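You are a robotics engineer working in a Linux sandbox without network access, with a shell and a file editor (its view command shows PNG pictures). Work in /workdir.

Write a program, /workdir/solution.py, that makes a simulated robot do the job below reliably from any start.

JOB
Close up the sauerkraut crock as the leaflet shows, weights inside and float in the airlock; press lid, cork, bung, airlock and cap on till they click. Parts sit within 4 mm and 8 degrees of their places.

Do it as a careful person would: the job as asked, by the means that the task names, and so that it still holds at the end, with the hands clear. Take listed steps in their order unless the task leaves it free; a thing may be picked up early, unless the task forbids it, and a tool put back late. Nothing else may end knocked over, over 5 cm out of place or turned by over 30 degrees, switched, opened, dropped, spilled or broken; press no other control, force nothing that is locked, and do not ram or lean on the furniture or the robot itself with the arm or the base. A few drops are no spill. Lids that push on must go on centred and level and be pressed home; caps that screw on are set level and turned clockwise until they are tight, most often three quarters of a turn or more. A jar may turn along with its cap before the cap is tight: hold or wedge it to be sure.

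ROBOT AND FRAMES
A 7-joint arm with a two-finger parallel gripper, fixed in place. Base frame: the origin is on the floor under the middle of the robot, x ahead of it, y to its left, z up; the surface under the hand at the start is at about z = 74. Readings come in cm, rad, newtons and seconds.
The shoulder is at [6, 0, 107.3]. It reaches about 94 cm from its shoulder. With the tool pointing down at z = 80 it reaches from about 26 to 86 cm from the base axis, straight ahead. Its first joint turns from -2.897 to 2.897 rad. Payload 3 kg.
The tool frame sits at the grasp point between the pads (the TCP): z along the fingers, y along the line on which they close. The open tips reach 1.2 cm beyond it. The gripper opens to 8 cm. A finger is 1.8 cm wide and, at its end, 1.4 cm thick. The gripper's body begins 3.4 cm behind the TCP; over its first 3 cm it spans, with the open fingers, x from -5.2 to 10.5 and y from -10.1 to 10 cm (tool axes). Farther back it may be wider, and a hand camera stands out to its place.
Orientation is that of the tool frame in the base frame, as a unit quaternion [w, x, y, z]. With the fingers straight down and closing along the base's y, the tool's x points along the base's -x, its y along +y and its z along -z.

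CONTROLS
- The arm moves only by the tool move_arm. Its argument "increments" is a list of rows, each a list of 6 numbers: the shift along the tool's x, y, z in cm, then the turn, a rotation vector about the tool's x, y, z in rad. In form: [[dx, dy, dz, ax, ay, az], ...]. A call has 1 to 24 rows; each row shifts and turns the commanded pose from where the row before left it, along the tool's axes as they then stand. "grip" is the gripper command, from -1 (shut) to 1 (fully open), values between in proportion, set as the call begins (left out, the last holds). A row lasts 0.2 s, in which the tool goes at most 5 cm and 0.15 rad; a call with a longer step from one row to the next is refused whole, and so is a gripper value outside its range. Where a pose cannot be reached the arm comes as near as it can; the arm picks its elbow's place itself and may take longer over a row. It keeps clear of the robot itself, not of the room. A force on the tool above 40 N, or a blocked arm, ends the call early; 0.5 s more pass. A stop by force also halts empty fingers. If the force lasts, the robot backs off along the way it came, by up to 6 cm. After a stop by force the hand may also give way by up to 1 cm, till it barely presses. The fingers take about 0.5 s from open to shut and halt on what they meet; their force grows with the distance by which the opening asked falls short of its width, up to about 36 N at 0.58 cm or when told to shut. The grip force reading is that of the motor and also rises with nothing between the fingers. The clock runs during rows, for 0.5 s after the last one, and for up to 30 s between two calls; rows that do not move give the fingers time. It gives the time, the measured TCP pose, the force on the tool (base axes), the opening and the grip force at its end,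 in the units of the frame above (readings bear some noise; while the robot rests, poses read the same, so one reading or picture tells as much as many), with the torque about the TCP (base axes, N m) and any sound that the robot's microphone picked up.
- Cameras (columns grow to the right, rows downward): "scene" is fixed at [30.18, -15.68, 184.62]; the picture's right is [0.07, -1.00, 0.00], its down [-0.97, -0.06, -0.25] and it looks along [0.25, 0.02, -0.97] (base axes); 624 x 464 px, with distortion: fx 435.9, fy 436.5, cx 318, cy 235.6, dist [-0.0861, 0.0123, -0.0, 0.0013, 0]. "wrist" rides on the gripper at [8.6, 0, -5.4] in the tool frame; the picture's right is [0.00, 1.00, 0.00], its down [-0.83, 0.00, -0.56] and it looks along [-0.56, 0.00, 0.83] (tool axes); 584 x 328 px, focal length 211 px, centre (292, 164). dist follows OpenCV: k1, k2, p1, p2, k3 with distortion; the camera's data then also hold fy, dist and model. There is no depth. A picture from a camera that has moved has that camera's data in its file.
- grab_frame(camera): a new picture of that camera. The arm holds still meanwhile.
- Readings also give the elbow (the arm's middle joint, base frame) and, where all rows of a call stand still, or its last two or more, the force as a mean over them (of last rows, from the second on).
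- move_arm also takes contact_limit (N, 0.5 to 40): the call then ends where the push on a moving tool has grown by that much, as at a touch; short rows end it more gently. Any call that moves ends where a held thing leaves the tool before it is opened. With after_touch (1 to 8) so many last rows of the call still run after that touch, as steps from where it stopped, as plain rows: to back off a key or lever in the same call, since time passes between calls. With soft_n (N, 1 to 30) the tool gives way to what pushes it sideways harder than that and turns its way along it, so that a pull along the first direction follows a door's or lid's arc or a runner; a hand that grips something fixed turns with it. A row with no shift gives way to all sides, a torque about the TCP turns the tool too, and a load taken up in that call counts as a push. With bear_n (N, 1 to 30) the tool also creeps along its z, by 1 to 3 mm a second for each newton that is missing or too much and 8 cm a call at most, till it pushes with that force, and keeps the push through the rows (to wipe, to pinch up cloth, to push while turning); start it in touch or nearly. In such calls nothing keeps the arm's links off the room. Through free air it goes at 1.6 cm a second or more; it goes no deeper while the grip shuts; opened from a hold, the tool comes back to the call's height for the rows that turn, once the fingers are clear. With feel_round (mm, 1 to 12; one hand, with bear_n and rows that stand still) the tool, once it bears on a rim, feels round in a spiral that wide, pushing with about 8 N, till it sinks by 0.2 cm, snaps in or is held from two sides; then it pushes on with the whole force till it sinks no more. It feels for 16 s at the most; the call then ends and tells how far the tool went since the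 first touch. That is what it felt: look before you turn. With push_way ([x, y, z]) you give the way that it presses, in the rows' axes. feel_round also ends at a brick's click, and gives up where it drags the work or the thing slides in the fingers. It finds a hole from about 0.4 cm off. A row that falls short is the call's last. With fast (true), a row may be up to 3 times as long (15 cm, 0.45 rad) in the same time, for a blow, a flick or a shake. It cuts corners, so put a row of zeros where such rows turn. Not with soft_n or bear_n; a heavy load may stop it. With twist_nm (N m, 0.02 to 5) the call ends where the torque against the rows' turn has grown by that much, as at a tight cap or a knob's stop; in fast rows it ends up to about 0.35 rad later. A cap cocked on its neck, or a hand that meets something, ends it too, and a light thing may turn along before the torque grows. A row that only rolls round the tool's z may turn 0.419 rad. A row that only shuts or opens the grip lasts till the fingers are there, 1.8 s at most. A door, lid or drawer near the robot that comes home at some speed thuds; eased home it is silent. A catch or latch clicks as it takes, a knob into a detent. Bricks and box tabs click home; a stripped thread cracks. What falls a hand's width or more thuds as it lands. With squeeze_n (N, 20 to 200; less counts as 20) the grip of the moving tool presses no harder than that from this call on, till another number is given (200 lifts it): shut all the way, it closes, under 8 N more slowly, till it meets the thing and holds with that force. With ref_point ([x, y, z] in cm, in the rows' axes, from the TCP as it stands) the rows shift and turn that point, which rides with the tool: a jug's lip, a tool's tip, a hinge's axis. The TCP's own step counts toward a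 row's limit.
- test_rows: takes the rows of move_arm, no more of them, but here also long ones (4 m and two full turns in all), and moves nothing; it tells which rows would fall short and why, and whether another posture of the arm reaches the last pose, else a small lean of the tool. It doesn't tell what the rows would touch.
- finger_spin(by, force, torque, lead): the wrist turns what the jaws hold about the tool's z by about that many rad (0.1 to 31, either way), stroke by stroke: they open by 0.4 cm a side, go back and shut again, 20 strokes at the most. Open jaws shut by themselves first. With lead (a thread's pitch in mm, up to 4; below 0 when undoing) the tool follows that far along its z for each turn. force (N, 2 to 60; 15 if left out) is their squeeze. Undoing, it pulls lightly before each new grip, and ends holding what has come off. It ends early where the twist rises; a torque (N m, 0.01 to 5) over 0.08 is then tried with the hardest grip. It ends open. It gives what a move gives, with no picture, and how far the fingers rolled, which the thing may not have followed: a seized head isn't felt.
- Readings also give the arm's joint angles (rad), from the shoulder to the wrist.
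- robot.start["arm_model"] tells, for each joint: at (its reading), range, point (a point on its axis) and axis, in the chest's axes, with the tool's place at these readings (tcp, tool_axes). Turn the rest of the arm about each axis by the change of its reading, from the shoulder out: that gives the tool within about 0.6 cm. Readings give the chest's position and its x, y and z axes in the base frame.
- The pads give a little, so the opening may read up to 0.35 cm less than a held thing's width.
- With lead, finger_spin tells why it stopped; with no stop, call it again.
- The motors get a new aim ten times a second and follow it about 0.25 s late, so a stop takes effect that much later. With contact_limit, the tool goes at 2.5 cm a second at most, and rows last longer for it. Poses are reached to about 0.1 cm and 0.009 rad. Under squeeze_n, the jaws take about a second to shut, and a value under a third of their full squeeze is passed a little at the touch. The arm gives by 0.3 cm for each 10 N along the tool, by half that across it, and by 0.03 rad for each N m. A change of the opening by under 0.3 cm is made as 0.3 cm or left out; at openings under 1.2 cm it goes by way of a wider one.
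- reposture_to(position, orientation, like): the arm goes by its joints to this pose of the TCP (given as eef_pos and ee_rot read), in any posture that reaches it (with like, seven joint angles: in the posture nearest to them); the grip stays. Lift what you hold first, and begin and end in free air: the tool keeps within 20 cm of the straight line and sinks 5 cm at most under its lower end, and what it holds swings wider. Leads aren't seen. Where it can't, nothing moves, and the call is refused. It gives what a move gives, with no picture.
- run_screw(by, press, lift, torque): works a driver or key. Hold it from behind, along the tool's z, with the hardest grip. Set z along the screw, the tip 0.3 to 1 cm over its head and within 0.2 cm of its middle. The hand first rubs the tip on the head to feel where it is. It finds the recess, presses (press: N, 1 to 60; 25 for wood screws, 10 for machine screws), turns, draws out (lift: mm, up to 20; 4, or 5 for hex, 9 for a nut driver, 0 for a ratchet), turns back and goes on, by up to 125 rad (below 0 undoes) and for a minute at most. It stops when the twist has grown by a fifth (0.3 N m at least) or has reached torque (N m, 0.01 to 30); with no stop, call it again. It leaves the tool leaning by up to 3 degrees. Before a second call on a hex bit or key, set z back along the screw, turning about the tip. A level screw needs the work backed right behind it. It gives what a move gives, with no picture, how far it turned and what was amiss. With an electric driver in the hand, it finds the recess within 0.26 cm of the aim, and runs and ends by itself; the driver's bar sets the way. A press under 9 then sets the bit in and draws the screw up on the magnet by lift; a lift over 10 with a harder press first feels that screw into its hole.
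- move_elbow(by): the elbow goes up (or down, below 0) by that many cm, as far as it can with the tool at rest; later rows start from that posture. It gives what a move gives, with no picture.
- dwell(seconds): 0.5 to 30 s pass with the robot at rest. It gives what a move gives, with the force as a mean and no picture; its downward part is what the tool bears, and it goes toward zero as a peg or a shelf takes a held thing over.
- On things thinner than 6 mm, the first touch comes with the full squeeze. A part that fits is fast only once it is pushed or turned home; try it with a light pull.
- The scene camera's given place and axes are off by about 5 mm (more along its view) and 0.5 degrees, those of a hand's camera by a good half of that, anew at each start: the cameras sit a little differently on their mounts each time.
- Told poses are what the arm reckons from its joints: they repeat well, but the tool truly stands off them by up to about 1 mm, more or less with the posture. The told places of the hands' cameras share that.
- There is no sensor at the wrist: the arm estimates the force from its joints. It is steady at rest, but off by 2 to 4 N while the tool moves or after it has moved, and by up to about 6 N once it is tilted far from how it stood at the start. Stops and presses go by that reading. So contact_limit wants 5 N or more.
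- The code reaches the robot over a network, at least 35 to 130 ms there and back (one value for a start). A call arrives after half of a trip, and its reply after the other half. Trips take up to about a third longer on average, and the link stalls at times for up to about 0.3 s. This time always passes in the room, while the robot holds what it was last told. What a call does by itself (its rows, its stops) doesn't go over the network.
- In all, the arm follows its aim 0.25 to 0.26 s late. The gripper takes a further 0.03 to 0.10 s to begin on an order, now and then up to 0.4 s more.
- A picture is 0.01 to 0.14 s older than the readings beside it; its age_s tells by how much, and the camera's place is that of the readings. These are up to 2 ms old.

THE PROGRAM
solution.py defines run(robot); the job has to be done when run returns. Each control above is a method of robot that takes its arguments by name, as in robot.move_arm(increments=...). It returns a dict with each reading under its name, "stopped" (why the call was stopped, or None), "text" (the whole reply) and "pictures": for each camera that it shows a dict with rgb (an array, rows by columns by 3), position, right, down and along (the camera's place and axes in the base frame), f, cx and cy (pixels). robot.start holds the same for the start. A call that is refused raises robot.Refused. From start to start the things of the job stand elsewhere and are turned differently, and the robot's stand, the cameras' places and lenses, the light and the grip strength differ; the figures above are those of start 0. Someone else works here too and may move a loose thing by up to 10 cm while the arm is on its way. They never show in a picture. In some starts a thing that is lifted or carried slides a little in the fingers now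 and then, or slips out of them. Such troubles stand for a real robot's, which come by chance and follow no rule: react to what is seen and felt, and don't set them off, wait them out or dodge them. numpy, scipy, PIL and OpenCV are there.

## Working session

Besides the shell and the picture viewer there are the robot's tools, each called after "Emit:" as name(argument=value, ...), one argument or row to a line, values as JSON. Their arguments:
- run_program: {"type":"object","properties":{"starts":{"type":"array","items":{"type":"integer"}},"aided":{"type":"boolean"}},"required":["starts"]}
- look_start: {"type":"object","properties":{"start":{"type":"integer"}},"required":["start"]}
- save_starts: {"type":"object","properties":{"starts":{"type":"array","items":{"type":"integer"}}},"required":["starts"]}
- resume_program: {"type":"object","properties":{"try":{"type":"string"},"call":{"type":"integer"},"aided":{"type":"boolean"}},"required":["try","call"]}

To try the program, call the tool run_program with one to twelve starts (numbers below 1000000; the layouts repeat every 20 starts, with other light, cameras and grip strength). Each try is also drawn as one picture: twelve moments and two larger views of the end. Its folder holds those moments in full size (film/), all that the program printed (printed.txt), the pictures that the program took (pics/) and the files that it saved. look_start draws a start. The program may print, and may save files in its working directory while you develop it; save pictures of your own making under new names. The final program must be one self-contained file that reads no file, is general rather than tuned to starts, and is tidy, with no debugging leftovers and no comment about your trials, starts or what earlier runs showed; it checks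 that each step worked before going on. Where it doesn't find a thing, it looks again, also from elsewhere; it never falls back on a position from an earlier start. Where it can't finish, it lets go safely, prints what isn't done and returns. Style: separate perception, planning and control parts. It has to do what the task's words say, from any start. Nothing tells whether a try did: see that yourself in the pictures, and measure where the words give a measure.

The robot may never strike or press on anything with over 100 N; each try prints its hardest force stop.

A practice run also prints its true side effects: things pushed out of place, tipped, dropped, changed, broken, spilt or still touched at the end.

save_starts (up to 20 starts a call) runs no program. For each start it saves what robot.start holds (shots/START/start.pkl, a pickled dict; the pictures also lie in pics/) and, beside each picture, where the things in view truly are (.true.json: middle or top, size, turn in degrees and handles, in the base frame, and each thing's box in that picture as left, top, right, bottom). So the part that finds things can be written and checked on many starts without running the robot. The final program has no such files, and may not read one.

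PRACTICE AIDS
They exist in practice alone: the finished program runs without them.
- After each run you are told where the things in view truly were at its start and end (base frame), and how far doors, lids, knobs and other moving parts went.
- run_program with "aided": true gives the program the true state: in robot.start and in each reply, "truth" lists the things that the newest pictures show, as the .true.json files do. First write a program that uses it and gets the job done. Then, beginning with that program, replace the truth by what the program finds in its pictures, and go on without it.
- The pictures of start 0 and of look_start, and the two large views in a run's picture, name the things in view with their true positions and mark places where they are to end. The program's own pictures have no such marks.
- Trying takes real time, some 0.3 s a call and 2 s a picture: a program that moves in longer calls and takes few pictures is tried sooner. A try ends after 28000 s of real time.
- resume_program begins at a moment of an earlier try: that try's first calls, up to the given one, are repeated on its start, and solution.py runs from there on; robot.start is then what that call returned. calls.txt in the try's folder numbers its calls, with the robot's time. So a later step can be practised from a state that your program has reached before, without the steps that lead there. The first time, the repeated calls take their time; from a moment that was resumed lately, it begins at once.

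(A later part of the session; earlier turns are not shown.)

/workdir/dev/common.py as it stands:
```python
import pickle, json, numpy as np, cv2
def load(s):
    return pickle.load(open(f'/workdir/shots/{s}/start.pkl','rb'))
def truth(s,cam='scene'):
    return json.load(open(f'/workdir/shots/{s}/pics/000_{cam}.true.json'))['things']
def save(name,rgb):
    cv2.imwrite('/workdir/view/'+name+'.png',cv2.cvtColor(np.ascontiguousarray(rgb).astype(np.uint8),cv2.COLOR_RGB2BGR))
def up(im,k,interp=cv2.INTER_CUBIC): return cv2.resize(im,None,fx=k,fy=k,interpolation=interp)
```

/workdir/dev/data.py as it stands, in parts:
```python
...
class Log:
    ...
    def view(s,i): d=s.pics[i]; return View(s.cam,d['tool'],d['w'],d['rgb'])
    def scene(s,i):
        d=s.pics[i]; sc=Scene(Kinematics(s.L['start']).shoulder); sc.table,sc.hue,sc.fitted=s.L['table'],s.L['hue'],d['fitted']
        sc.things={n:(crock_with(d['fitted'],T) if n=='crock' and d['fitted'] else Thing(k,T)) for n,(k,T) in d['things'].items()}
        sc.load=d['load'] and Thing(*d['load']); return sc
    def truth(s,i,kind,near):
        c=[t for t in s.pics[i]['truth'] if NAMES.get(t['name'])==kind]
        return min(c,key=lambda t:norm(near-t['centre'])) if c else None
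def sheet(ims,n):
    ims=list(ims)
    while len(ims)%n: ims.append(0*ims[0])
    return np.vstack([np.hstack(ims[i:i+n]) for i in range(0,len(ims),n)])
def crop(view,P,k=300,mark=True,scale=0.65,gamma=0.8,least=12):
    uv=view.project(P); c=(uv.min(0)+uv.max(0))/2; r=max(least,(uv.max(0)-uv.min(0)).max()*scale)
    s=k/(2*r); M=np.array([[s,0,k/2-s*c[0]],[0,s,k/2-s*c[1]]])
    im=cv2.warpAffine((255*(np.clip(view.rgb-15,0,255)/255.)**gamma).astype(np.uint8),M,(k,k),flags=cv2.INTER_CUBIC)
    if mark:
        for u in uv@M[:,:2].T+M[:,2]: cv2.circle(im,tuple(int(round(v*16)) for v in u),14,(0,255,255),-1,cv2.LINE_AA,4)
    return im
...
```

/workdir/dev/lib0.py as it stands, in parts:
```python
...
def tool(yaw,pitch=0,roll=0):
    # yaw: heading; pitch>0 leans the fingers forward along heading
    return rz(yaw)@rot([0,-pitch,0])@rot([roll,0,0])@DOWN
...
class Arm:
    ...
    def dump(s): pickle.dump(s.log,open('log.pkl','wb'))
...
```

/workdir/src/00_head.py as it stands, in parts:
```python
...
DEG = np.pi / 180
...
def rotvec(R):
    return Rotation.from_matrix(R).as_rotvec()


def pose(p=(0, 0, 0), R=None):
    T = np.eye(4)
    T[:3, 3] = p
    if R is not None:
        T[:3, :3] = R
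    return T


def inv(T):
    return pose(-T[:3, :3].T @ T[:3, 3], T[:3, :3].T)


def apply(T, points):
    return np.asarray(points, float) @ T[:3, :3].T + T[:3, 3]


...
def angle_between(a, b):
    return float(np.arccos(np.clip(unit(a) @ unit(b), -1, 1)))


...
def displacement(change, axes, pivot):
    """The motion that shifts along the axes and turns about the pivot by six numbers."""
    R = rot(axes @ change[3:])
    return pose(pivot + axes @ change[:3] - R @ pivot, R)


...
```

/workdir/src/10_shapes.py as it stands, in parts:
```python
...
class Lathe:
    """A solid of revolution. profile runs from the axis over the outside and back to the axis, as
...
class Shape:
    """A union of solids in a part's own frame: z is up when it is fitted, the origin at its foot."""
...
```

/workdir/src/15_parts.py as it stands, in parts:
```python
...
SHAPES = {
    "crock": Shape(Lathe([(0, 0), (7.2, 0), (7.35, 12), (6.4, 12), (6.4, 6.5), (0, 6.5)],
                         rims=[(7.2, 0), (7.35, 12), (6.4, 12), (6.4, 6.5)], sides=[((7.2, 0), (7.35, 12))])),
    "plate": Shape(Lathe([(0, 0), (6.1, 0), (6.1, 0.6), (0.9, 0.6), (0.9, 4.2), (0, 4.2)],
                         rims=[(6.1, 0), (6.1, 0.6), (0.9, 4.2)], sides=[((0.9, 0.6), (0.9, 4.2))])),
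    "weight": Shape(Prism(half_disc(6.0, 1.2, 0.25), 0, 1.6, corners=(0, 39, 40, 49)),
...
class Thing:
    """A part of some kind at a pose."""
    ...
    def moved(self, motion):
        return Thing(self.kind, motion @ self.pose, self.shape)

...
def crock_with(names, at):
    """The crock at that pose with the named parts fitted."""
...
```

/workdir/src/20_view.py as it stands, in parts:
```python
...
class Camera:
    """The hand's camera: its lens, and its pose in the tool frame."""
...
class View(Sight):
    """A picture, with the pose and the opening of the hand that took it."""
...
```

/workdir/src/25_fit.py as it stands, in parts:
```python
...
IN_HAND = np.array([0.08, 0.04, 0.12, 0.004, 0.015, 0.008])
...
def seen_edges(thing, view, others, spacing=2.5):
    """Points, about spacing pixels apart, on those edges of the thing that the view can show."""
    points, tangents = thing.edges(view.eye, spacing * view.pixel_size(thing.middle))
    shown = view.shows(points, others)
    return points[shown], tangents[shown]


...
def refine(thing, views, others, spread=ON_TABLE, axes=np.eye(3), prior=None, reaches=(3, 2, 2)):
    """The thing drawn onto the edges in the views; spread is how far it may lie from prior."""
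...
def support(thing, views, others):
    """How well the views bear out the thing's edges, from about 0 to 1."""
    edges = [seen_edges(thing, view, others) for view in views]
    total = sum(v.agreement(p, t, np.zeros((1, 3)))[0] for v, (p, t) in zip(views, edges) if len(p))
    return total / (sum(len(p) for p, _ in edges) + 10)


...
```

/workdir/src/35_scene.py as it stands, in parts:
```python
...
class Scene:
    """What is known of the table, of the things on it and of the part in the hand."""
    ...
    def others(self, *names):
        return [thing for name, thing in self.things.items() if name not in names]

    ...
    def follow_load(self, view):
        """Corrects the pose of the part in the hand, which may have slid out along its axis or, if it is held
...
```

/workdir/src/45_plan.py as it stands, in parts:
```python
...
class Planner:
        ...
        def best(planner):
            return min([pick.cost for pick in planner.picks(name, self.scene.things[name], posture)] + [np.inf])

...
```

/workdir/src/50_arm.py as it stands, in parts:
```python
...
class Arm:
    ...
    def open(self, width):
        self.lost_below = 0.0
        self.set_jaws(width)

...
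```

```bash
cd /workdir/dev && python chk.py 031 2>&1 | tail -15; ./tr 031_start48 185 250 all | cut -c1-220
```

```text
031 s35 ok  al0 bg0 ck-0 cp0 fl1 lid0 pl1 w1-0 w21 dyaw 0.0 snaps 5 pecks co2 ai2 thumb 1 park 1
031 s40 ok  al0 bg0 ck0 cp0 fl1 lid0 pl0 w1-0 w21 dyaw 0.0 snaps 5 pecks  thumb 1 park 0
031 s41 ok  al0 bg0 ck-0 cp0 fl1 lid0 pl0 w10 w2-0 dyaw 0.0 snaps 5 pecks  thumb 1 park 2
031 s42 ok  al0 bg0 ck-0 cp0 fl1 lid0 pl0 w12 w2-0 dyaw 0.0 snaps 5 pecks ai2 thumb 1 park 0
031 s43 ok  al0 bg0 ck0 cp0 fl1 lid0 pl1 w1-1 w20 dyaw 1.0 snaps 5 pecks  thumb 1 park 0
031 s44 ok  al0 bg0 ck-0 cp0 fl1 lid0 pl1 w11 w2-0 dyaw -1.0 snaps 5 pecks  thumb 1 park 2
031 s45 ok  al0 bg0 ck-1 cp0 fl1 lid0 pl0 w1-0 w20 dyaw 0.0 snaps 5 pecks  thumb 1 park 0
031 s46 ok  al0 bg0 ck0 cp0 fl2 lid0 pl0 w11 w21 dyaw 0.0 snaps 5 pecks co2 thumb 1 park 1
031 s47 ok  al0 bg0 ck-1 cp0 fl1 lid0 pl1 w1-0 w2-1 dyaw 0.0 snaps 5 pecks co2 thumb 1 park 0
031 s48 BAD ['fl', 'ck', 'bg', 'al', 'cp'] al329/-167t90 bg430/-133 ck-4/4t57 cp319/-217 fl123/-186 lid0 pl1 w10 w20 dyaw 0.0 snaps 1 pecks co12,8 thumb 0 park 0
031 s49 ok  al0 bg0 ck-1 cp0 fl2 lid0 pl2 w1-0 w2-1 dyaw -1.0 snaps 5 pecks  thumb 1 park 0
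031 s50 ok  al0 bg0 ck0 cp0 fl1 lid0 pl1 w1-1 w21 dyaw 0.0 snaps 5 pecks  thumb 1 park 1
185 . move 2 p [53.65 28.82 82.61] F [1. 0. -1.] w 1.98 
185 > insert cork
185 > line_up cork
187 pic 35
187 < follow_load True held [-2.21 -0.03 1.47] err [0.04 -0.02 0. ] tilt 83.1/85 yaw 178/26.0 sup 0.49
188 . repo 0 p [51.52 27.29 98.69] F [1. 0. -1.] w 1.98 
189 . repo 0 p [53.99 5.44 100.09] F [0. 0. -0.] w 1.98 
190 . repo 0 p [58.17 -0.12 104.42] F [1. 0. 1.] w 1.98 
191 . repo 0 p [62.53 -9.79 111.53] F [1. 0. 1.] w 1.98 
192 . repo 0 p [68.39 -12.96 95.52] F [1. -0. 1.] w 1.98 
193 . move 3 p [68.3 -12.88 92.95] F [2. -0. 0.] w 1.98 
195 pic 36
195 < follow_load True held [-2.2 -0.06 1.49] err [-0.03 0.16 -0.08] tilt 0.5/3 yaw 44/-133.0 sup 0.51
195 < locate crock True err [0.03 -0.01 -0.09] tilt 0.0/0 yaw -121/11.0 sup [0.83] n [348]
196 . move 2 p [68.34 -13.04 91.32] F [2. 0. 0.] w 1.98 
198 pic 37
198 < follow_load True held [-2.15 -0.01 1.64] err [0.03 0.16 -0.04] tilt 2.1/3 yaw 44/-133.0 sup 0.59
198 < locate crock True err [0.03 -0.04 -0.07] tilt 0.0/0 yaw -121/11.0 sup [0.77] n [380]
198 < line_up cork 2.8797932657906475 left 1.74
198 > feel_for_hole cork
199 . move 3 p [68.28 -13. 90.77] F [2. -1. 0.] w 1.98 
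200 . move 21 {'contact_limit': 6} p [68.32 -12.92 90.44] F [2. -0. 1.] w 1.98 TOUCH a 
200 < note_touch [0.08 0.08 0.83] rim 0.95 False
201 . move 2 p [68.27 -13. 90.77] F [2. 0. 1.] w 1.98 
202 . move 1 p [68.21 -13.01 90.83] F [2. 0. 0.] w 1.98 
203 . move 22 {'contact_limit': 6} p [68.24 -12.99 90.52] F [2. 0. 1.] w 1.95 TOUCH a 
203 < note_touch [-0. 0.01 0.91] rim 0.95 False
204 . move 1 p [68.2 -13.01 90.75] F [1. 0. 0.] w 1.95 
205 . move 2 p [68.37 -12.96 90.83] F [1. 0. 0.] w 1.95 
206 . move 22 {'contact_limit': 6} p [68.4 -12.92 90.45] F [0. 2. 2.] w 1.98 TOUCH 
206 < note_touch [0.16 0.08 0.84] rim 0.95 False
207 . move 2 p [68.38 -13.01 90.81] F [2. 1. 1.] w 1.98 
208 . move 1 p [68.38 -13. 90.81] F [2. 0. 1.] w 1.98 
209 . move 22 {'contact_limit': 6} p [68.41 -12.94 90.47] F [1. 2. 2.] w 1.98 TOUCH 
209 < note_touch [0.17 0.06 0.86] rim 0.95 False
210 . move 2 p [68.4 -13.02 90.75] F [2. 1. 1.] w 1.98 
211 . move 2 p [68.29 -12.82 90.82] F [2. 1. 1.] w 1.98 
212 . move 22 {'contact_limit': 6} p [68.39 -12.81 90.38] F [2. 0. 2.] w 1.95 TOUCH 
212 < note_touch [0.15 0.19 0.77] rim 0.95 False
213 . move 2 p [68.27 -12.76 90.79] F [1. -1. 2.] w 1.95 
214 . move 1 p [68.36 -12.81 90.82] F [1. -0. 1.] w 1.95 
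215 . move 22 {'contact_limit': 6} p [68.39 -12.81 90.35] F [1. -0. 2.] w 1.95 TOUCH 
215 < note_touch [0.15 0.19 0.74] rim 0.95 False
216 . move 2 p [68.29 -12.79 90.8 ] F [2. -1. 1.] w 1.95 
217 . move 1 p [68.29 -12.79 90.81] F [2. -0. 1.] w 1.95 
218 . move 22 {'contact_limit': 6} p [68.42 -12.76 90.3 ] F [2. 0. 2.] w 1.95 TOUCH 
218 < note_touch [0.18 0.24 0.69] rim 0.95 False
219 . move 2 p [68.33 -12.74 90.76] F [2. -0. 0.] w 1.95 
220 . move 1 p [68.33 -12.77 90.89] F [2. -0. -0.] w 1.95 
221 . move 23 {'contact_limit': 6} p [68.43 -12.75 90.32] F [2. 1. 1.] w 1.95 TOUCH 
221 < note_touch [0.19 0.25 0.71] rim 0.95 False
222 . move 2 p [68.29 -12.8 90.78] F [2. 0. 0.] w 1.95 
223 . move 1 p [68.37 -12.7 90.8 ] F [2. 0. 0.] w 1.95 
224 . move 22 {'contact_limit': 6} p [68.5 -12.71 90.25] F [2. 0. 1.] w 1.95 TOUCH 
224 < note_touch [0.26 0.29 0.64] rim 0.95 False
225 . move 2 p [68.33 -12.72 90.79] F [1. 1. 0.] w 1.95 
226 . move 1 p [68.41 -12.61 90.8 ] F [1. 1. 1.] w 1.95 
227 . move 22 {'contact_limit': 6} p [68.51 -12.61 90.25] F [2. 0. 2.] w 1.95 TOUCH 
227 < note_touch [0.27 0.39 0.64] rim 0.95 False
228 . move 2 p [68.5 -12.59 90.8 ] F [2. 0. 1.] w 1.95 
229 . move 1 p [68.35 -12.66 90.78] F [1. 1. 1.] w 1.95 
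230 . move 21 {'contact_limit': 6} p [68.4 -12.66 90.26] F [2. 0. 2.] w 1.95 TOUCH 
230 < note_touch [0.16 0.34 0.65] rim 0.95 False
231 . move 2 p [68.39 -12.65 90.75] F [0. 0. 0.] w 1.95 
232 . move 1 p [68.4 -12.64 90.85] F [0. -0. 1.] w 1.95 
233 . move 22 {'contact_limit': 6} p [68.47 -12.63 90.23] F [3. 0. 2.] w 1.95 TOUCH 
233 < note_touch [0.23 0.37 0.62] rim 0.95 False
234 . move 2 p [68.39 -12.59 90.74] F [2. 0. 1.] w 1.95 
235 . move 2 p [68.38 -12.6 91.68] F [2. 0. 1.] w 1.95 
236 . move 2 p [68.36 -12.59 95.22] F [1. 0. 1.] w 1.95 
236 > watch_crock
237 . repo 0 p [68.69 -11.28 96.34] F [1. 0. 1.] w 1.95 
238 . repo 0 p [69.48 -13.27 98.3 ] F [1. 0. 1.] w 1.95 
240 pic 38
240 < locate crock True err [0. 0.01 -0.09] tilt 0.0/0 yaw -121/11.0 sup [0.88] n [356]
240 > line_up cork
242 pic 39
242 < follow_load True held [-2.09 0.01 1.8 ] err [0.2 0.29 -0.79] tilt 39.0/68 yaw 70/-90.0 sup 0.54
243 . repo 0 p [68.32 -13.14 95.21] F [1. 0. 1.] w 1.95 
244 . move 3 p [68.26 -13.15 93.02] F [1. 0. 1.] w 1.95 
246 pic 40
246 < follow_load True held [-2.08 0.02 1.82] err [0.46 0.6 -0.42] tilt 0.8/29 yaw 59/-112.0 sup 0.33
246 < locate crock True err [0.04 -0.02 -0.07] tilt 0.0/0 yaw -120/11.0 sup [0.76] n [347]
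247 . move 2 p [68.43 -13.15 91.4 ] F [1. 0. 1.] w 1.95 
249 pic 41
249 < follow_load True held [-2.09 0.02 1.8 ] err [0.48 0.56 -0.45] tilt 0.1/30 yaw 60/-111.0 sup 0.33
249 < locate crock True err [0.05 -0.03 -0.08] tilt 0.0/0 yaw -121/11.0 sup [0.77] n [363]
249 < line_up cork -3.141592653589793 left 1.74
249 > feel_for_hole cork
250 . move 3 p [68.32 -13.23 90.9 ] F [1. 0. 1.] w 1.95 
```

```bash
cd /workdir/dev && cat > a.py <<'E'
from data import *
L=Log('031_start48'); ims=[]
for i in (35,36,37,39,40,41):
    sc=L.scene(i); v=L.view(i); sc.follow_load(v); th=sc.load.moved(v.tool)
    P=seen_edges(th,v,[])[0]
    print(i,np.degrees(angle_between(v.eye-th.middle,th.pose[:3,2])), sc.load.pose[:3,2], sc.load.pose[:3,3])
    ims+= [crop(v,P,300,mark=False,scale=1.1),crop(v,P,300,mark=True,scale=1.1)]
save('t',sheet(ims,4))
E
python a.py; ./tr 031_start48 160 186 all | cut -c1-220; cat ../src/47_hole.py
```

```text
35 12.70294803348818 [ 0.93  -0.001 -0.368] [-2.209 -0.028  1.469]
36 13.249253763799054 [ 0.932 -0.002 -0.361] [-2.204 -0.057  1.493]
37 11.550475773694519 [ 0.918 -0.001 -0.397] [-2.151 -0.012  1.641]
39 10.421124595348553 [ 0.905 -0.001 -0.425] [-2.088  0.012  1.801]
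40 9.623248405944812 [ 0.899 -0.    -0.438] [-2.084  0.018  1.82 ]
41 9.515643658568012 [ 0.899 -0.    -0.438] [-2.091  0.021  1.799]
160 . move 20 {'contact_limit': 6} p [71.24 -8.3 88.41] F [-0. 1. 0.] w 4.37 TOUCH 
160 < note_touch [0.01 0.03 0.18] rim 0.80 True
160 > send_home lid
161 . move 1 {'grip': -1.0, 'squeeze_n': 200} p [71.24 -8.3 88.41] F [-0. 1. -0.] w 4.37 
162 . move 10 {'bear_n': 30} p [71.24 -8.35 88.28] F [-14. 2. 30.] w 4.37 ['heard: snap']
162 < insert lid None left 0.05
162 > let_go lid
163 . move 1 {'grip': 0.32} p [71.24 -8.35 88.28] F [0. 1. -0.] w 5.27 
164 . move 4 p [71.23 -8.35 89.62] F [1. -1. -1.] w 5.27 
165 . move 1 p [71.22 -8.37 91.65] F [-0. 0. -1.] w 5.27 
165 > secure lid
165 > inspect lid
166 . repo 0 p [70.65 -3.12 96.38] F [-0. -1. -1.] w 5.27 
168 pic 32
168 < locate_on_seat lid True err [0.03 -0.05 -0.08] tilt 0.3/0 yaw -121/-121.0 off [0.02 -0.01 0.06] sup [0.86] n [388]
168 < secure lid True 
168 < picks bung [1.22 1.22 1.25]
168 < picks airlock [0.35 0.35 0.4 ]
168 < picks float [2.05 2.13 2.16]
168 < picks cap [0.96 0.97 0.98]
168 > fit cork
168 > fetch cork
168 > size_up cork
168 > watch cork
169 . repo 0 p [52.78 32.53 90.28] F [1. -0. -0.] w 5.27 
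171 pic 33
171 < locate cork True err [-0.05 -0.03 0.03] tilt 85.0/85 yaw 179/-1.0 sup [0.57] n [46]
171 > check_neighbours cork
171 < picks cork [0.32 0.33 0.36]
171 < direct_pick cork 2.0 [70. 180.]
171 > take cork
172 . move 1 {'grip': 0.0} p [52.78 32.52 90.28] F [1. -1. -0.] w 3.97 
173 . repo 0 p [52.76 31.58 91.1 ] F [0. 0. -0.] w 3.97 
174 . repo 0 p [53.06 30.35 92.31] F [1. -0. -1.] w 3.97 
175 . repo 0 p [53.64 28.79 93.83] F [0. 0. -1.] w 3.97 
176 . move 9 p [53.74 28.89 81.29] F [1. -0. -0.] w 3.97 
178 pic 34
178 < locate cork True err [-0. -0.01 0.03] tilt 85.0/85 yaw 177/-1.0 sup [0.52 0.59] n [46, 67]
179 . move 11 {'contact_limit': 8} p [55.01 28.83 76.26] F [0. -0. 1.] w 3.97 
180 . move 5 {'contact_limit': 8} p [55.23 28.82 75.61] F [0. -0. -0.] w 3.97 
181 . move 1 {'grip': -1.0, 'squeeze_n': 20} p [55.22 28.83 75.61] F [0. -0. -0.] w 1.98 
182 . move 1 {'grip': -0.58} p [55.22 28.83 75.61] F [0. -0. -0.] w 1.98 
183 . move 4 p [55.29 28.83 77.15] F [1. -0. -0.] w 1.98 
184 . move 5 p [53.68 28.81 81.31] F [1. 0. 0.] w 1.98 
185 . move 2 p [53.65 28.82 82.61] F [1. 0. -1.] w 1.98 
185 > insert cork
185 > line_up cork

# How each kind meets its rim: how far off the middle it still slides in, and how wide the bevels are.
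FUNNELS = {"plate": (0.3, 0.2), "weight": (0.4, 0.2), "lid": (0.1, 0.2), "cork": (0.08, 0.25), "bung": (0.1, 0.25),
           "airlock": (0.05, 0.25), "float": (0.4, 0.2), "cap": (0.1, 0.2)}


class Hole:
    """Where a hole lies, judged by the heights at which a part has touched down round it. Places count
    from where the part was expected to come to rest."""

    PLACES = grid((0.9, 0.03), (0.9, 0.03), (0, 1))
    AIM_ERROR, TOUCH_ERROR, RIM_ERROR = 0.15, 0.04, 0.2

    def __init__(self, play, bevel, rim):
        self.play, self.bevel, self.expected_rim, self.rim = play, bevel, rim, rim
        self.touches = []

    def note_touch(self, place):
        """Takes in a touch; tells whether it lies deep enough to be inside."""
        self.touches.append(place)
        self.rim = max(self.rim, place[2])
        return place[2] < max(self.expected_rim - self.bevel - 0.2, 0.2) or place[2] < self.rim - self.bevel - 0.25

    def likeliest(self):
        misfit = np.sum(self.PLACES ** 2, axis=1) / self.AIM_ERROR ** 2
        if self.touches:
            touches, trust = np.array(self.touches), (self.TOUCH_ERROR / self.RIM_ERROR) ** 2
            off = norm(self.PLACES[:, None, :2] - touches[:, :2], axis=2) - self.play
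            rims = touches[:, 2] + np.clip(self.bevel - off, 0, self.bevel)
            rim = (rims.sum(axis=1) + trust * self.expected_rim) / (len(touches) + trust)
            scatter = np.sum((rims - rim[:, None]) ** 2, axis=1) + trust * (rim - self.expected_rim) ** 2
            misfit += scatter / self.TOUCH_ERROR ** 2 + 8 * np.sum(off < 0, axis=1)
        return self.PLACES[misfit.argmin()]
```

View /workdir/view/t.png

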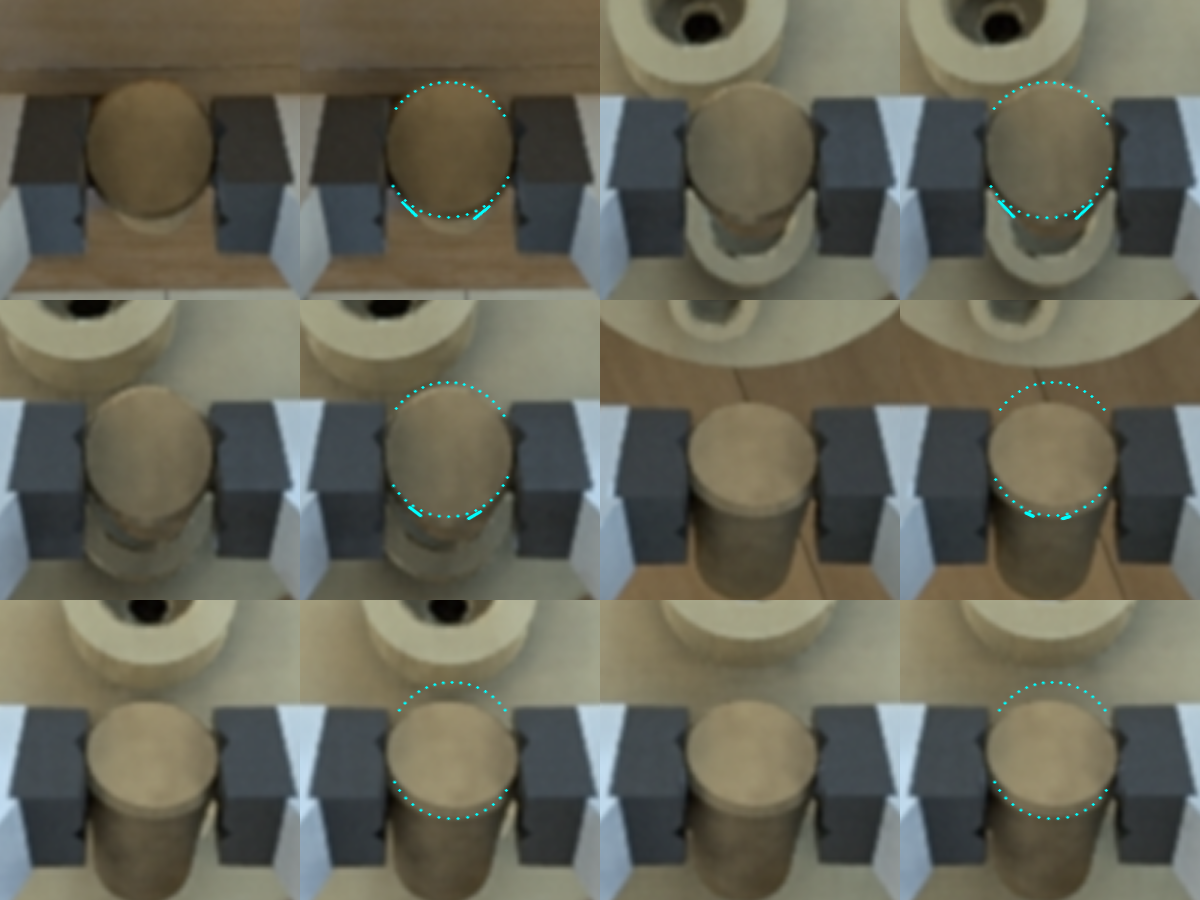

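```bash
cd /workdir/dev && sed -n 1,100p ../src/10_shapes.py; ./tr 031_start48 283 300 all | cut -c1-200
```

```text
# ======================================================================================
# Part models
# ======================================================================================


class Section:
    """A polygon with a fast inside test; a thin skin counts as outside."""

    CELL = 0.02

    def __init__(self, polygon):
        polygon = np.asarray(polygon, float)
        self.low = polygon.min(0) - 5 * self.CELL
        cells = np.round((polygon - self.low) / self.CELL).astype(np.int32)
        grid = np.zeros(cells.max(0)[::-1] + 6, np.uint8)
        self.grid = cv2.erode(cv2.fillPoly(grid, [cells], 1), np.ones((5, 5), np.uint8)) > 0

    def contains(self, a, b):
        i = np.clip((a - self.low[0]) / self.CELL + 0.5, 0, self.grid.shape[1] - 1).astype(int)
        j = np.clip((b - self.low[1]) / self.CELL + 0.5, 0, self.grid.shape[0] - 1).astype(int)
        return self.grid[j, i]


def line_points(a, b, step):
    """Evenly spread points between a and b, and the line's direction at each."""
    a, b = np.asarray(a, float), np.asarray(b, float)
    count = max(1, int(round(norm(b - a) / step)))
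    points = a + (np.arange(count)[:, None] + 0.5) / count * (b - a)
    return points, np.tile(unit(b - a), (count, 1))


def ring_points(radius, height, step):
    angles = np.linspace(0, 2 * np.pi, max(12, int(2 * np.pi * radius / step)), endpoint=False)
    out = np.c_[np.cos(angles), np.sin(angles), 0 * angles]
    return radius * out + height * Z, np.cross(Z, out)


def joined(pairs):
    pairs = list(pairs) or [(np.zeros((0, 3)), np.zeros((0, 3)))]
    return np.vstack([p[0] for p in pairs]), np.vstack([p[1] for p in pairs])


class Lathe:
    """A solid of revolution. profile runs from the axis over the outside and back to the axis, as
    (radius, height); rims are the circles and sides the stretches that show as edges."""

    def __init__(self, profile, rims, sides=(), at=(0.0, 0.0)):
        self.profile, self.rims, self.sides = np.array(profile, float), rims, sides
        self.at = np.array([at[0], at[1], 0.0])
        self.section = Section(np.vstack([self.profile, self.profile[::-1] * [-1, 1]]))

    def contains(self, p):
        return self.section.contains(np.hypot(p[..., 0] - self.at[0], p[..., 1] - self.at[1]), p[..., 2])

    def edges(self, eye, step):
        eye = eye - self.at
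        found = [ring_points(r, z, step) for r, z in self.rims]
        for (r0, z0), (r1, z1) in self.sides:
            cosine = (r0 + (r1 - r0) * (eye[2] - z0) / (z1 - z0)) / (np.hypot(eye[0], eye[1]) + 1e-9)
            if abs(cosine) < 0.98:
                for sign in (-1, 1):
                    out = level(heading(eye) + sign * np.arccos(cosine))
                    found.append(line_points(r0 * out + z0 * Z, r1 * out + z1 * Z, step))
        points, tangents = joined(found)
        return points + self.at, tangents

    def surface(self, step):
        places = [p for a, b in zip(self.profile, self.profile[1:]) for p in line_points(a, b, step)[0]]
        return np.vstack([ring_points(r, z, step)[0] for r, z in places + list(self.profile)]) + self.at


class Prism:
    """An upright prism. corners are the polygon's points whose upright edges are sharp."""

    def __init__(self, polygon, low, high, corners=(), foot=True):
        self.polygon, self.low, self.high = np.array(polygon, float), low, high
        self.corners, self.foot = corners, foot
        self.section = Section(self.polygon)

    def contains(self, p):
        inside = self.section.contains(p[..., 0], p[..., 1])
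        return inside & (p[..., 2] > self.low - 0.01) & (p[..., 2] < self.high - 0.04)

    def border(self, height, step):
        loop = np.c_[self.polygon, np.full(len(self.polygon), height)]
        points, tangents = joined(line_points(a, b, 0.05) for a, b in zip(loop, np.roll(loop, -1, 0)))
        every = max(1, int(step / 0.05))
        return points[every // 2::every], tangents[every // 2::every]

    def edges(self, eye, step):
        found = [self.border(self.high, step)] + ([self.border(self.low, step)] if self.foot else [])
        found += [line_points((*self.polygon[i], self.low), (*self.polygon[i], self.high), step)
                  for i in self.corners]
        return joined(found)

    def surface(self, step):
        heights = np.linspace(self.low, self.high, 2 + int((self.high - self.low) / step))
        low, high = self.polygon.min(0), self.polygon.max(0)
        top = box_corners(np.arange(low[0] + step / 2, high[0], step),
                          np.arange(low[1] + step / 2, high[1], step), [self.high])
284 pic 44
284 < search 
 cork NONE
285 . repo 0 p [67.54 -6.3 98.37] F [-0. 0. 0.] w 2.85 
287 pic 45
287 < search 
 cork NONE
288 . repo 0 p [64.95 -8.95 98.38] F [2. 1. -0.] w 2.85 
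289 . repo 0 p [62.07 -11.46 98.31] F [1. -0. -0.] w 2.85 
291 pic 46
291 < search 
 cork NONE
292 . move 1 p [62.09 -11.48 100.35] F [1. -0. -2.] w 2.85 
292 > tour
293 . repo 0 p [58.88 13.59 101.61] F [-1. 0. -1.] w 2.85 
294 . repo 0 p [45.12 33.14 104.37] F [-0. 0. -1.] w 2.85 
296 pic 47
297 . repo 0 p [66.17 36.33 105.94] F [0. -0. -1.] w 2.85 
299 pic 48
300 . repo 0 p [74.66 14.68 106. ] F [-1. 1. -1.] w 2.85 
```

```bash
cd /workdir/dev && cat > a.py <<'E'
from data import *
L=Log('031_start48'); ims=[]
SHAPES['cork']=Shape(Lathe([(0,0),(0.72,0),(0.8,0.12),(1.03,2.55),(0.98,2.68),(0,2.68)],rims=[(0.8,0.12),(1.0,2.66)],sides=[((0.8,0.12),(1.03,2.55))]))
WIDE=np.array([0.15,0.04,0.15,0.004,0.15,0.008])
for i in (35,36,37,39,40,41):
    sc=L.scene(i); v=L.view(i); th=sc.load.moved(v.tool); axes=v.tool[:3,:3]
    piv=apply(th.pose,2.3*Z); best=[]
    for a in np.arange(-45,46,5)*DEG:
        t=refine(th.moved(displacement(np.r_[0,0,0,0,a,0],axes,piv)),[v],sc.others(),WIDE*[1,1,1,1,.3,1],axes)
        best.append((support(t,[v],sc.others()),a,t))
    s,a,t=max(best,key=lambda b:b[0])
    tr=L.truth(i,'cork',t.middle)
    print(i,'%.2f'%s,np.degrees(a),'tilt %.1f'%np.degrees(angle_between(t.pose[:3,2],Z)),tr['tilt'],t.middle-tr['centre'],t.moved(inv(v.tool)).pose[:3,2], np.round([b[0] for b in best],2))
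    P=seen_edges(t,v,[])[0]
    ims+= [crop(v,P,400,mark=True,scale=0.75)]
save('t',sheet(ims,3))
E
python a.py
```

```text
35 0.64 35.0 tilt 55.6 85 [-0.181  0.001 -0.506] [ 0.655 -0.004 -0.756] [-0.06  0.04  0.14  0.13  0.09  0.17  0.36  0.37  0.41  0.59  0.56  0.56  0.56  0.56  0.56  0.58  0.64  0.49  0.29]
36 0.58 -5.0 tilt 5.3 3 [-0.04   0.052 -0.051] [ 0.959 -0.005 -0.283] [0.13 0.14 0.17 0.28 0.27 0.27 0.48 0.52 0.58 0.44 0.32 0.35 0.35 0.3  0.3  0.43 0.34 0.25 0.05]
37 0.54 29.999999999999996 tilt 26.1 3 [0.301 0.418 0.11 ] [ 0.677 -0.003 -0.736] [0.12 0.13 0.14 0.18 0.21 0.27 0.49 0.46 0.44 0.44 0.49 0.42 0.41 0.41 0.44 0.54 0.4  0.25 0.13]
39 0.65 -29.999999999999996 tilt 70.3 68 [-0.041 -0.153 -0.204] [0.994 0.012 0.107] [0.44 0.55 0.59 0.65 0.47 0.47 0.4  0.33 0.34 0.34 0.12 0.1  0.11 0.28 0.31 0.47 0.28 0.27 0.29]
40 0.60 -35.0 tilt 33.1 29 [ 0.011  0.016 -0.272] [0.99  0.006 0.138] [0.48 0.55 0.6  0.24 0.42 0.44 0.43 0.46 0.34 0.27 0.33 0.32 0.32 0.33 0.11 0.19 0.18 0.18 0.2 ]
41 0.58 -35.0 tilt 31.9 30 [ 0.076 -0.02  -0.303] [0.995 0.011 0.103] [0.43 0.51 0.58 0.46 0.45 0.46 0.44 0.5  0.33 0.33 0.32 0.32 0.32 0.33 0.16 0.18 0.2  0.25 0.26]
```

View /workdir/view/t.png

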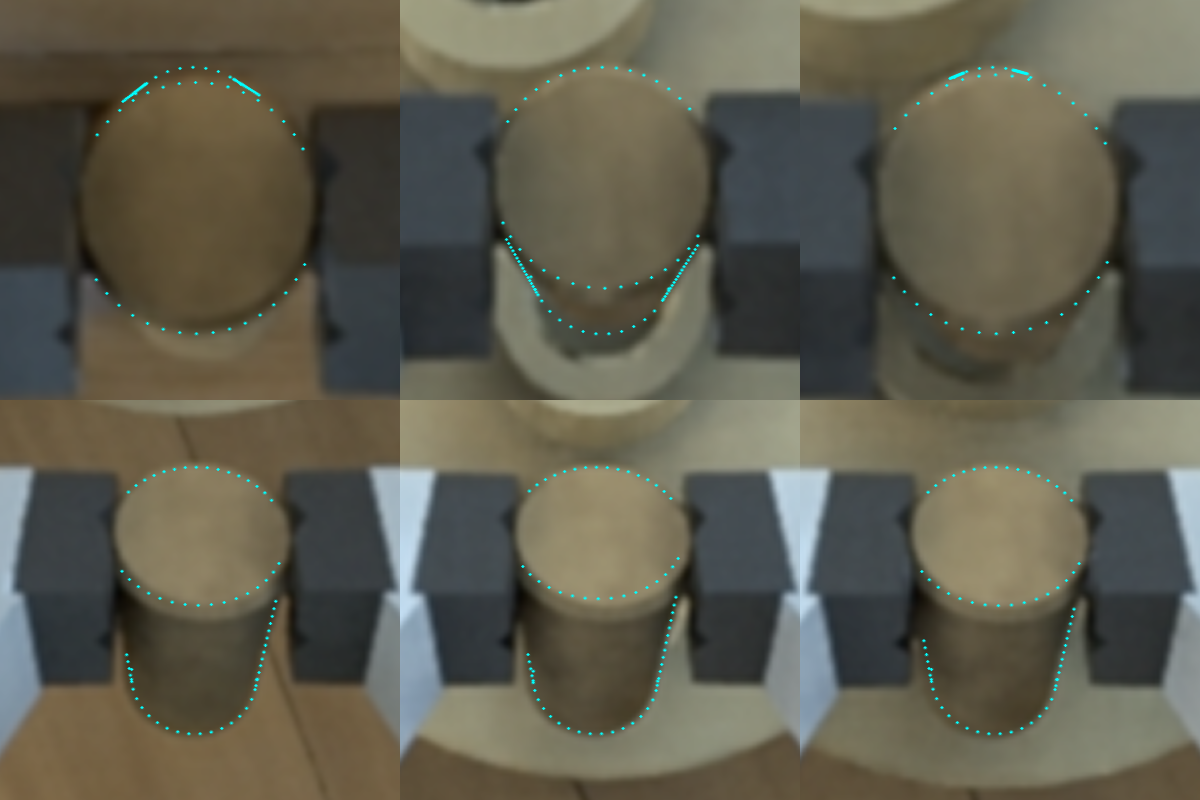

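```bash
cd /workdir/dev && cat > mkcork.py <<'E'
from data import *
import re
out=[]
for p in sorted(glob.glob('/workdir/runs/03*_start*')+glob.glob('/workdir/runs/02[5-6]*_start*')):
    if not os.path.exists(p+'/log.pkl'): continue
    L=Log(p); seq=None
    lines=open(p+'/trace.txt').read().split('\n')
    for i,d in enumerate(L.pics):
        if d['load'] and d['load'][0]=='cork' and d['truth']:
            if seq is None: seq=dict(path=p,pics=[],cam=L.L['camera'],load=d['load'][1]); out.append(seq)
            t=L.truth(i,'cork',d['tool'][:3,3])
            seq['pics'].append(dict(i=i,rgb=d['rgb'],tool=d['tool'],w=d['w'],truth=t,things=d['things'],fitted=d['fitted'],load=d['load'][1]))
        else: seq=None
pickle.dump(out,open('/tmp/cork.pkl','wb')); print(len(out))
E
python mkcork.py; cat > ck.py <<'E'
from data import *
D=pickle.load(open('/tmp/cork.pkl','rb'))
def scene_of(d):
    sc=Scene(np.zeros(3)); sc.things={n:(crock_with(d['fitted'],T) if n=='crock' else Thing(k,T)) for n,(k,T) in d['things'].items()}; return sc
def views(seq):
    cam=Camera.__new__(Camera); vars(cam).update(seq['cam'])
    return [View(cam,d['tool'],d['w'],d['rgb']) for d in seq['pics'][:3]]
for s in D: s['views']=views(s)
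def evaluate(label,follow,verbose=False):
    E=[]
    for s in D:
        if len(s['pics'])<3: continue
        load=Thing('cork',s['load'])
        for d,v in zip(s['pics'],s['views']):
            sc=scene_of(d); sc.load=load
            if follow: follow(sc,v)
            load=sc.load
        th=load.moved(v.tool); t=d['truth']
        if not t: continue
        e=th.middle-t['centre']; y=v.tool[:3,1]; p=np.cross(y,Z)
        # true tilt from the nominal pose
        nom=Thing('cork',s['load']).moved(v.tool); sg=lambda a:np.degrees(np.arcsin(a.pose[:3,2]@p))
        E.append((e@p,e@y,e[2],sg(th),sg(nom),t['tilt']))
        if verbose: print(s['path'].split('/')[-1],np.round(E[-1],2),'lean %.0f'%np.degrees(np.arccos(-s['load'][2,2])),'flip',s['load'][0,2]>0)
    E=np.array(E); print(label,len(E),'mean',E[:,:3].mean(0),'sd',E[:,:3].std(0),'max',np.abs(E[:,:3]).max(0))
if __name__=='__main__':
    evaluate('nominal',None,True)
    evaluate('current',lambda sc,v:sc.follow_load(v))
E
python ck.py
```

```text
43
025_start0 [-0.02 -0.01  0.01 -2.74 -2.74  3.  ] lean 70 flip True
025_start1 [-0.07  0.08  0.06  0.4   0.4   1.  ] lean 70 flip True
025_start10 [ 0.11 -0.06  0.03 -0.21 -0.21  2.  ] lean 60 flip True
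025_start11 [-0.1  -0.01  0.11 -0.42 -0.42  2.  ] lean 60 flip True
025_start12 [-0.06  0.07  0.07 -0.26 -0.26  3.  ] lean 70 flip True
025_start4 [ 0.05  0.08 -0.07 -0.13 -0.13  3.  ] lean 60 flip True
025_start6 [ 0.03  0.07 -0.02 -1.44 -1.44  3.  ] lean 70 flip True
025_start7 [-0.01  0.08 -0.03 -3.79 -3.79  4.  ] lean 70 flip True
025_start8 [-0.14  0.04 -0.11 -0.03 -0.03  0.  ] lean 70 flip False
025_start9 [-0.01  0.08  0.04 -0.84 -0.84  1.  ] lean 70 flip True
026_start1 [-0.05  0.01  0.09 -1.07 -1.07  3.  ] lean 70 flip True
026_start11 [-0.08 -0.02  0.04 -0.46 -0.46  1.  ] lean 60 flip True
026_start13 [-0.11 -0.01  0.01  0.09  0.09  0.  ] lean 70 flip False
026_start14 [ 0.03 -0.06 -0.03 -0.08 -0.08  1.  ] lean 60 flip True
026_start15 [ 0.06  0.06 -0.08 -1.46 -1.46  1.  ] lean 70 flip True
026_start16 [ 0.19  0.04 -0.05  0.42  0.42  4.  ] lean 60 flip True
026_start17 [ 0.01  0.12  0.01 -2.61 -2.61  3.  ] lean 70 flip True
026_start18 [-0.01  0.03  0.   -0.19 -0.19  1.  ] lean 70 flip True
026_start19 [-0.09 -0.03  0.02 -1.38 -1.38  2.  ] lean 70 flip True
026_start3 [-0.13 -0.16  0.11 -0.75 -0.75  5.  ] lean 70 flip True
030_start20 [ 0.05 -0.05  0.05 -0.2  -0.2   0.  ] lean 70 flip True
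030_start21 [-0.1  -0.06  0.01  0.37  0.37  1.  ] lean 70 flip True
030_start22 [-0.08 -0.01 -0.09 -4.15 -4.15  4.  ] lean 70 flip True
030_start25 [ 0.06  0.01 -0.05  1.07  1.07  6.  ] lean 71 flip True
030_start27 [-0.    0.02  0.05 -2.05 -2.05  3.  ] lean 70 flip True
030_start28 [-0.04 -0.1   0.04 -1.28 -1.28  2.  ] lean 70 flip True
030_start29 [-0.06 -0.06 -0.02 -1.09 -1.09  1.  ] lean 70 flip True
030_start31 [ 0.02 -0.03 -0.01  0.08  0.08  1.  ] lean 60 flip True
030_start36 [-0.03  0.02  0.03 -2.19 -2.19  2.  ] lean 70 flip True
031_start35 [-0.22 -0.08 -0.08 -0.79 -0.79  4.  ] lean 70 flip True
031_start40 [ 0.07  0.02  0.1  -0.   -0.    2.  ] lean 70 flip True
031_start41 [ 0.03 -0.08 -0.06 -0.73 -0.73  2.  ] lean 70 flip True
031_start42 [-0.08  0.07  0.    1.75  1.75  2.  ] lean 70 flip True
031_start43 [-0.04 -0.05  0.09  0.3   0.3   1.  ] lean 70 flip True
031_start44 [ 0.05  0.01 -0.02  0.3   0.3   1.  ] lean 60 flip True
031_start45 [-0.08  0.03 -0.    2.12  2.12  2.  ] lean 70 flip True
031_start46 [-0.02  0.02 -0.01 -2.85 -2.85  3.  ] lean 70 flip True
031_start47 [ 0.09  0.04  0.01 -3.12 -3.12  3.  ] lean 70 flip True
031_start48 [ 0.02 -0.08 -0.03 -1.34 -1.34  3.  ] lean 70 flip True
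031_start49 [ 0.02  0.07 -0.26 -1.87 -1.87  3.  ] lean 70 flip True
031_start50 [-0.07  0.03  0.04  0.01  0.01  1.  ] lean 60 flip True
nominal 41 mean [-0.02   0.004 -0.   ] sd [0.075 0.06  0.068] max [0.215 0.156 0.256]
current 41 mean [-0.038 -0.007 -0.001] sd [0.075 0.07  0.072] max [0.191 0.238 0.248]
```

```bash
cd /workdir/dev && cat > ck2.py <<'E'
from ck import *
import ck
def run(label,follow):
    E=[]
    for s in D:
        if len(s['pics'])<3: continue
        load=Thing('cork',s['load'])
        for k,(d,v) in enumerate(zip(s['pics'],s['views'])):
            sc=scene_of(d); sc.load=load
            if follow: follow(sc,v)
            load=sc.load
        th=load.moved(v.tool); t=d['truth']
        if not t: continue
        e=th.middle-t['centre']; y=v.tool[:3,1]; p=np.cross(y,Z)
        dturn=np.degrees(rotvec(load.pose[:3,:3]@s['load'][:3,:3].T))[1]
        E.append((e@p,e@y,e[2],np.degrees(angle_between(th.pose[:3,2],Z))-t['tilt'],dturn,support(th,[v],sc.others())))
    E=np.array(E); print(label,'mean',E.mean(0),'sd',E.std(0),'max',np.abs(E).max(0)[:5],'minsup %.2f'%E[:,5].min())
f=lambda sc,v:sc.follow_load(v)
run('nominal',None); run('current',f)
old=SHAPES['cork']
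for r0,z0,rt in ((0.8,0.12,1.0),(0.8,0.0,1.0),(0.85,0.1,1.0),(0.8,0.1,1.03),(0.75,0.0,1.03)):
    SHAPES['cork']=Shape(Lathe([(0,0),(0.72,0),(r0,z0),(1.03,2.55),(rt,2.68),(0,2.68)],rims=[(r0,z0),(rt,2.68)],sides=[((r0,z0),(1.03,2.55))]))
    run(f'new {r0} {z0} {rt}',f)
SHAPES['cork']=old
IN_HAND[4]=0.002
run('old, stiff',f)
E
python ck2.py
```

```text
nominal mean [-0.02   0.004 -0.    -1.022  0.     0.442] sd [0.075 0.06  0.068 1.257 0.    0.121] max [0.215 0.156 0.256 4.923 0.   ] minsup 0.01
current mean [-0.038 -0.007 -0.001 -1.488  0.947  0.5  ] sd [0.075 0.07  0.072 1.272 1.725 0.084] max [0.191 0.238 0.248 4.389 5.058] minsup 0.33
new 0.8 0.12 1.0 mean [-0.031  0.001  0.001 -0.869  0.691  0.512] sd [0.094 0.083 0.073 1.435 1.765 0.078] max [0.31  0.243 0.259 3.946 4.629] minsup 0.36
new 0.8 0.0 1.0 mean [-0.04  -0.004 -0.    -0.714  0.926  0.518] sd [0.09  0.074 0.073 1.66  1.832 0.09 ] max [0.32  0.244 0.25  4.613 4.881] minsup 0.32
new 0.85 0.1 1.0 mean [-0.024  0.007  0.004 -0.892  0.333  0.517] sd [0.09  0.058 0.07  1.391 1.286 0.103] max [0.362 0.139 0.251 3.641 4.8  ] minsup 0.31
new 0.8 0.1 1.03 mean [-0.011  0.003 -0.001 -0.601  1.21   0.508] sd [0.117 0.078 0.074 1.721 1.732 0.095] max [0.371 0.218 0.258 4.26  4.501] minsup 0.33
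new 0.75 0.0 1.03 mean [-0.005 -0.002 -0.    -0.695  1.357  0.481] sd [0.092 0.076 0.072 1.874 1.639 0.099] max [0.377 0.243 0.257 4.31  4.524] minsup 0.33
old, stiff mean [-0.012  0.005  0.004 -1.034  0.008  0.507] sd [0.061 0.069 0.07  1.252 0.034 0.083] max [0.115 0.224 0.247 4.944 0.118] minsup 0.30
```

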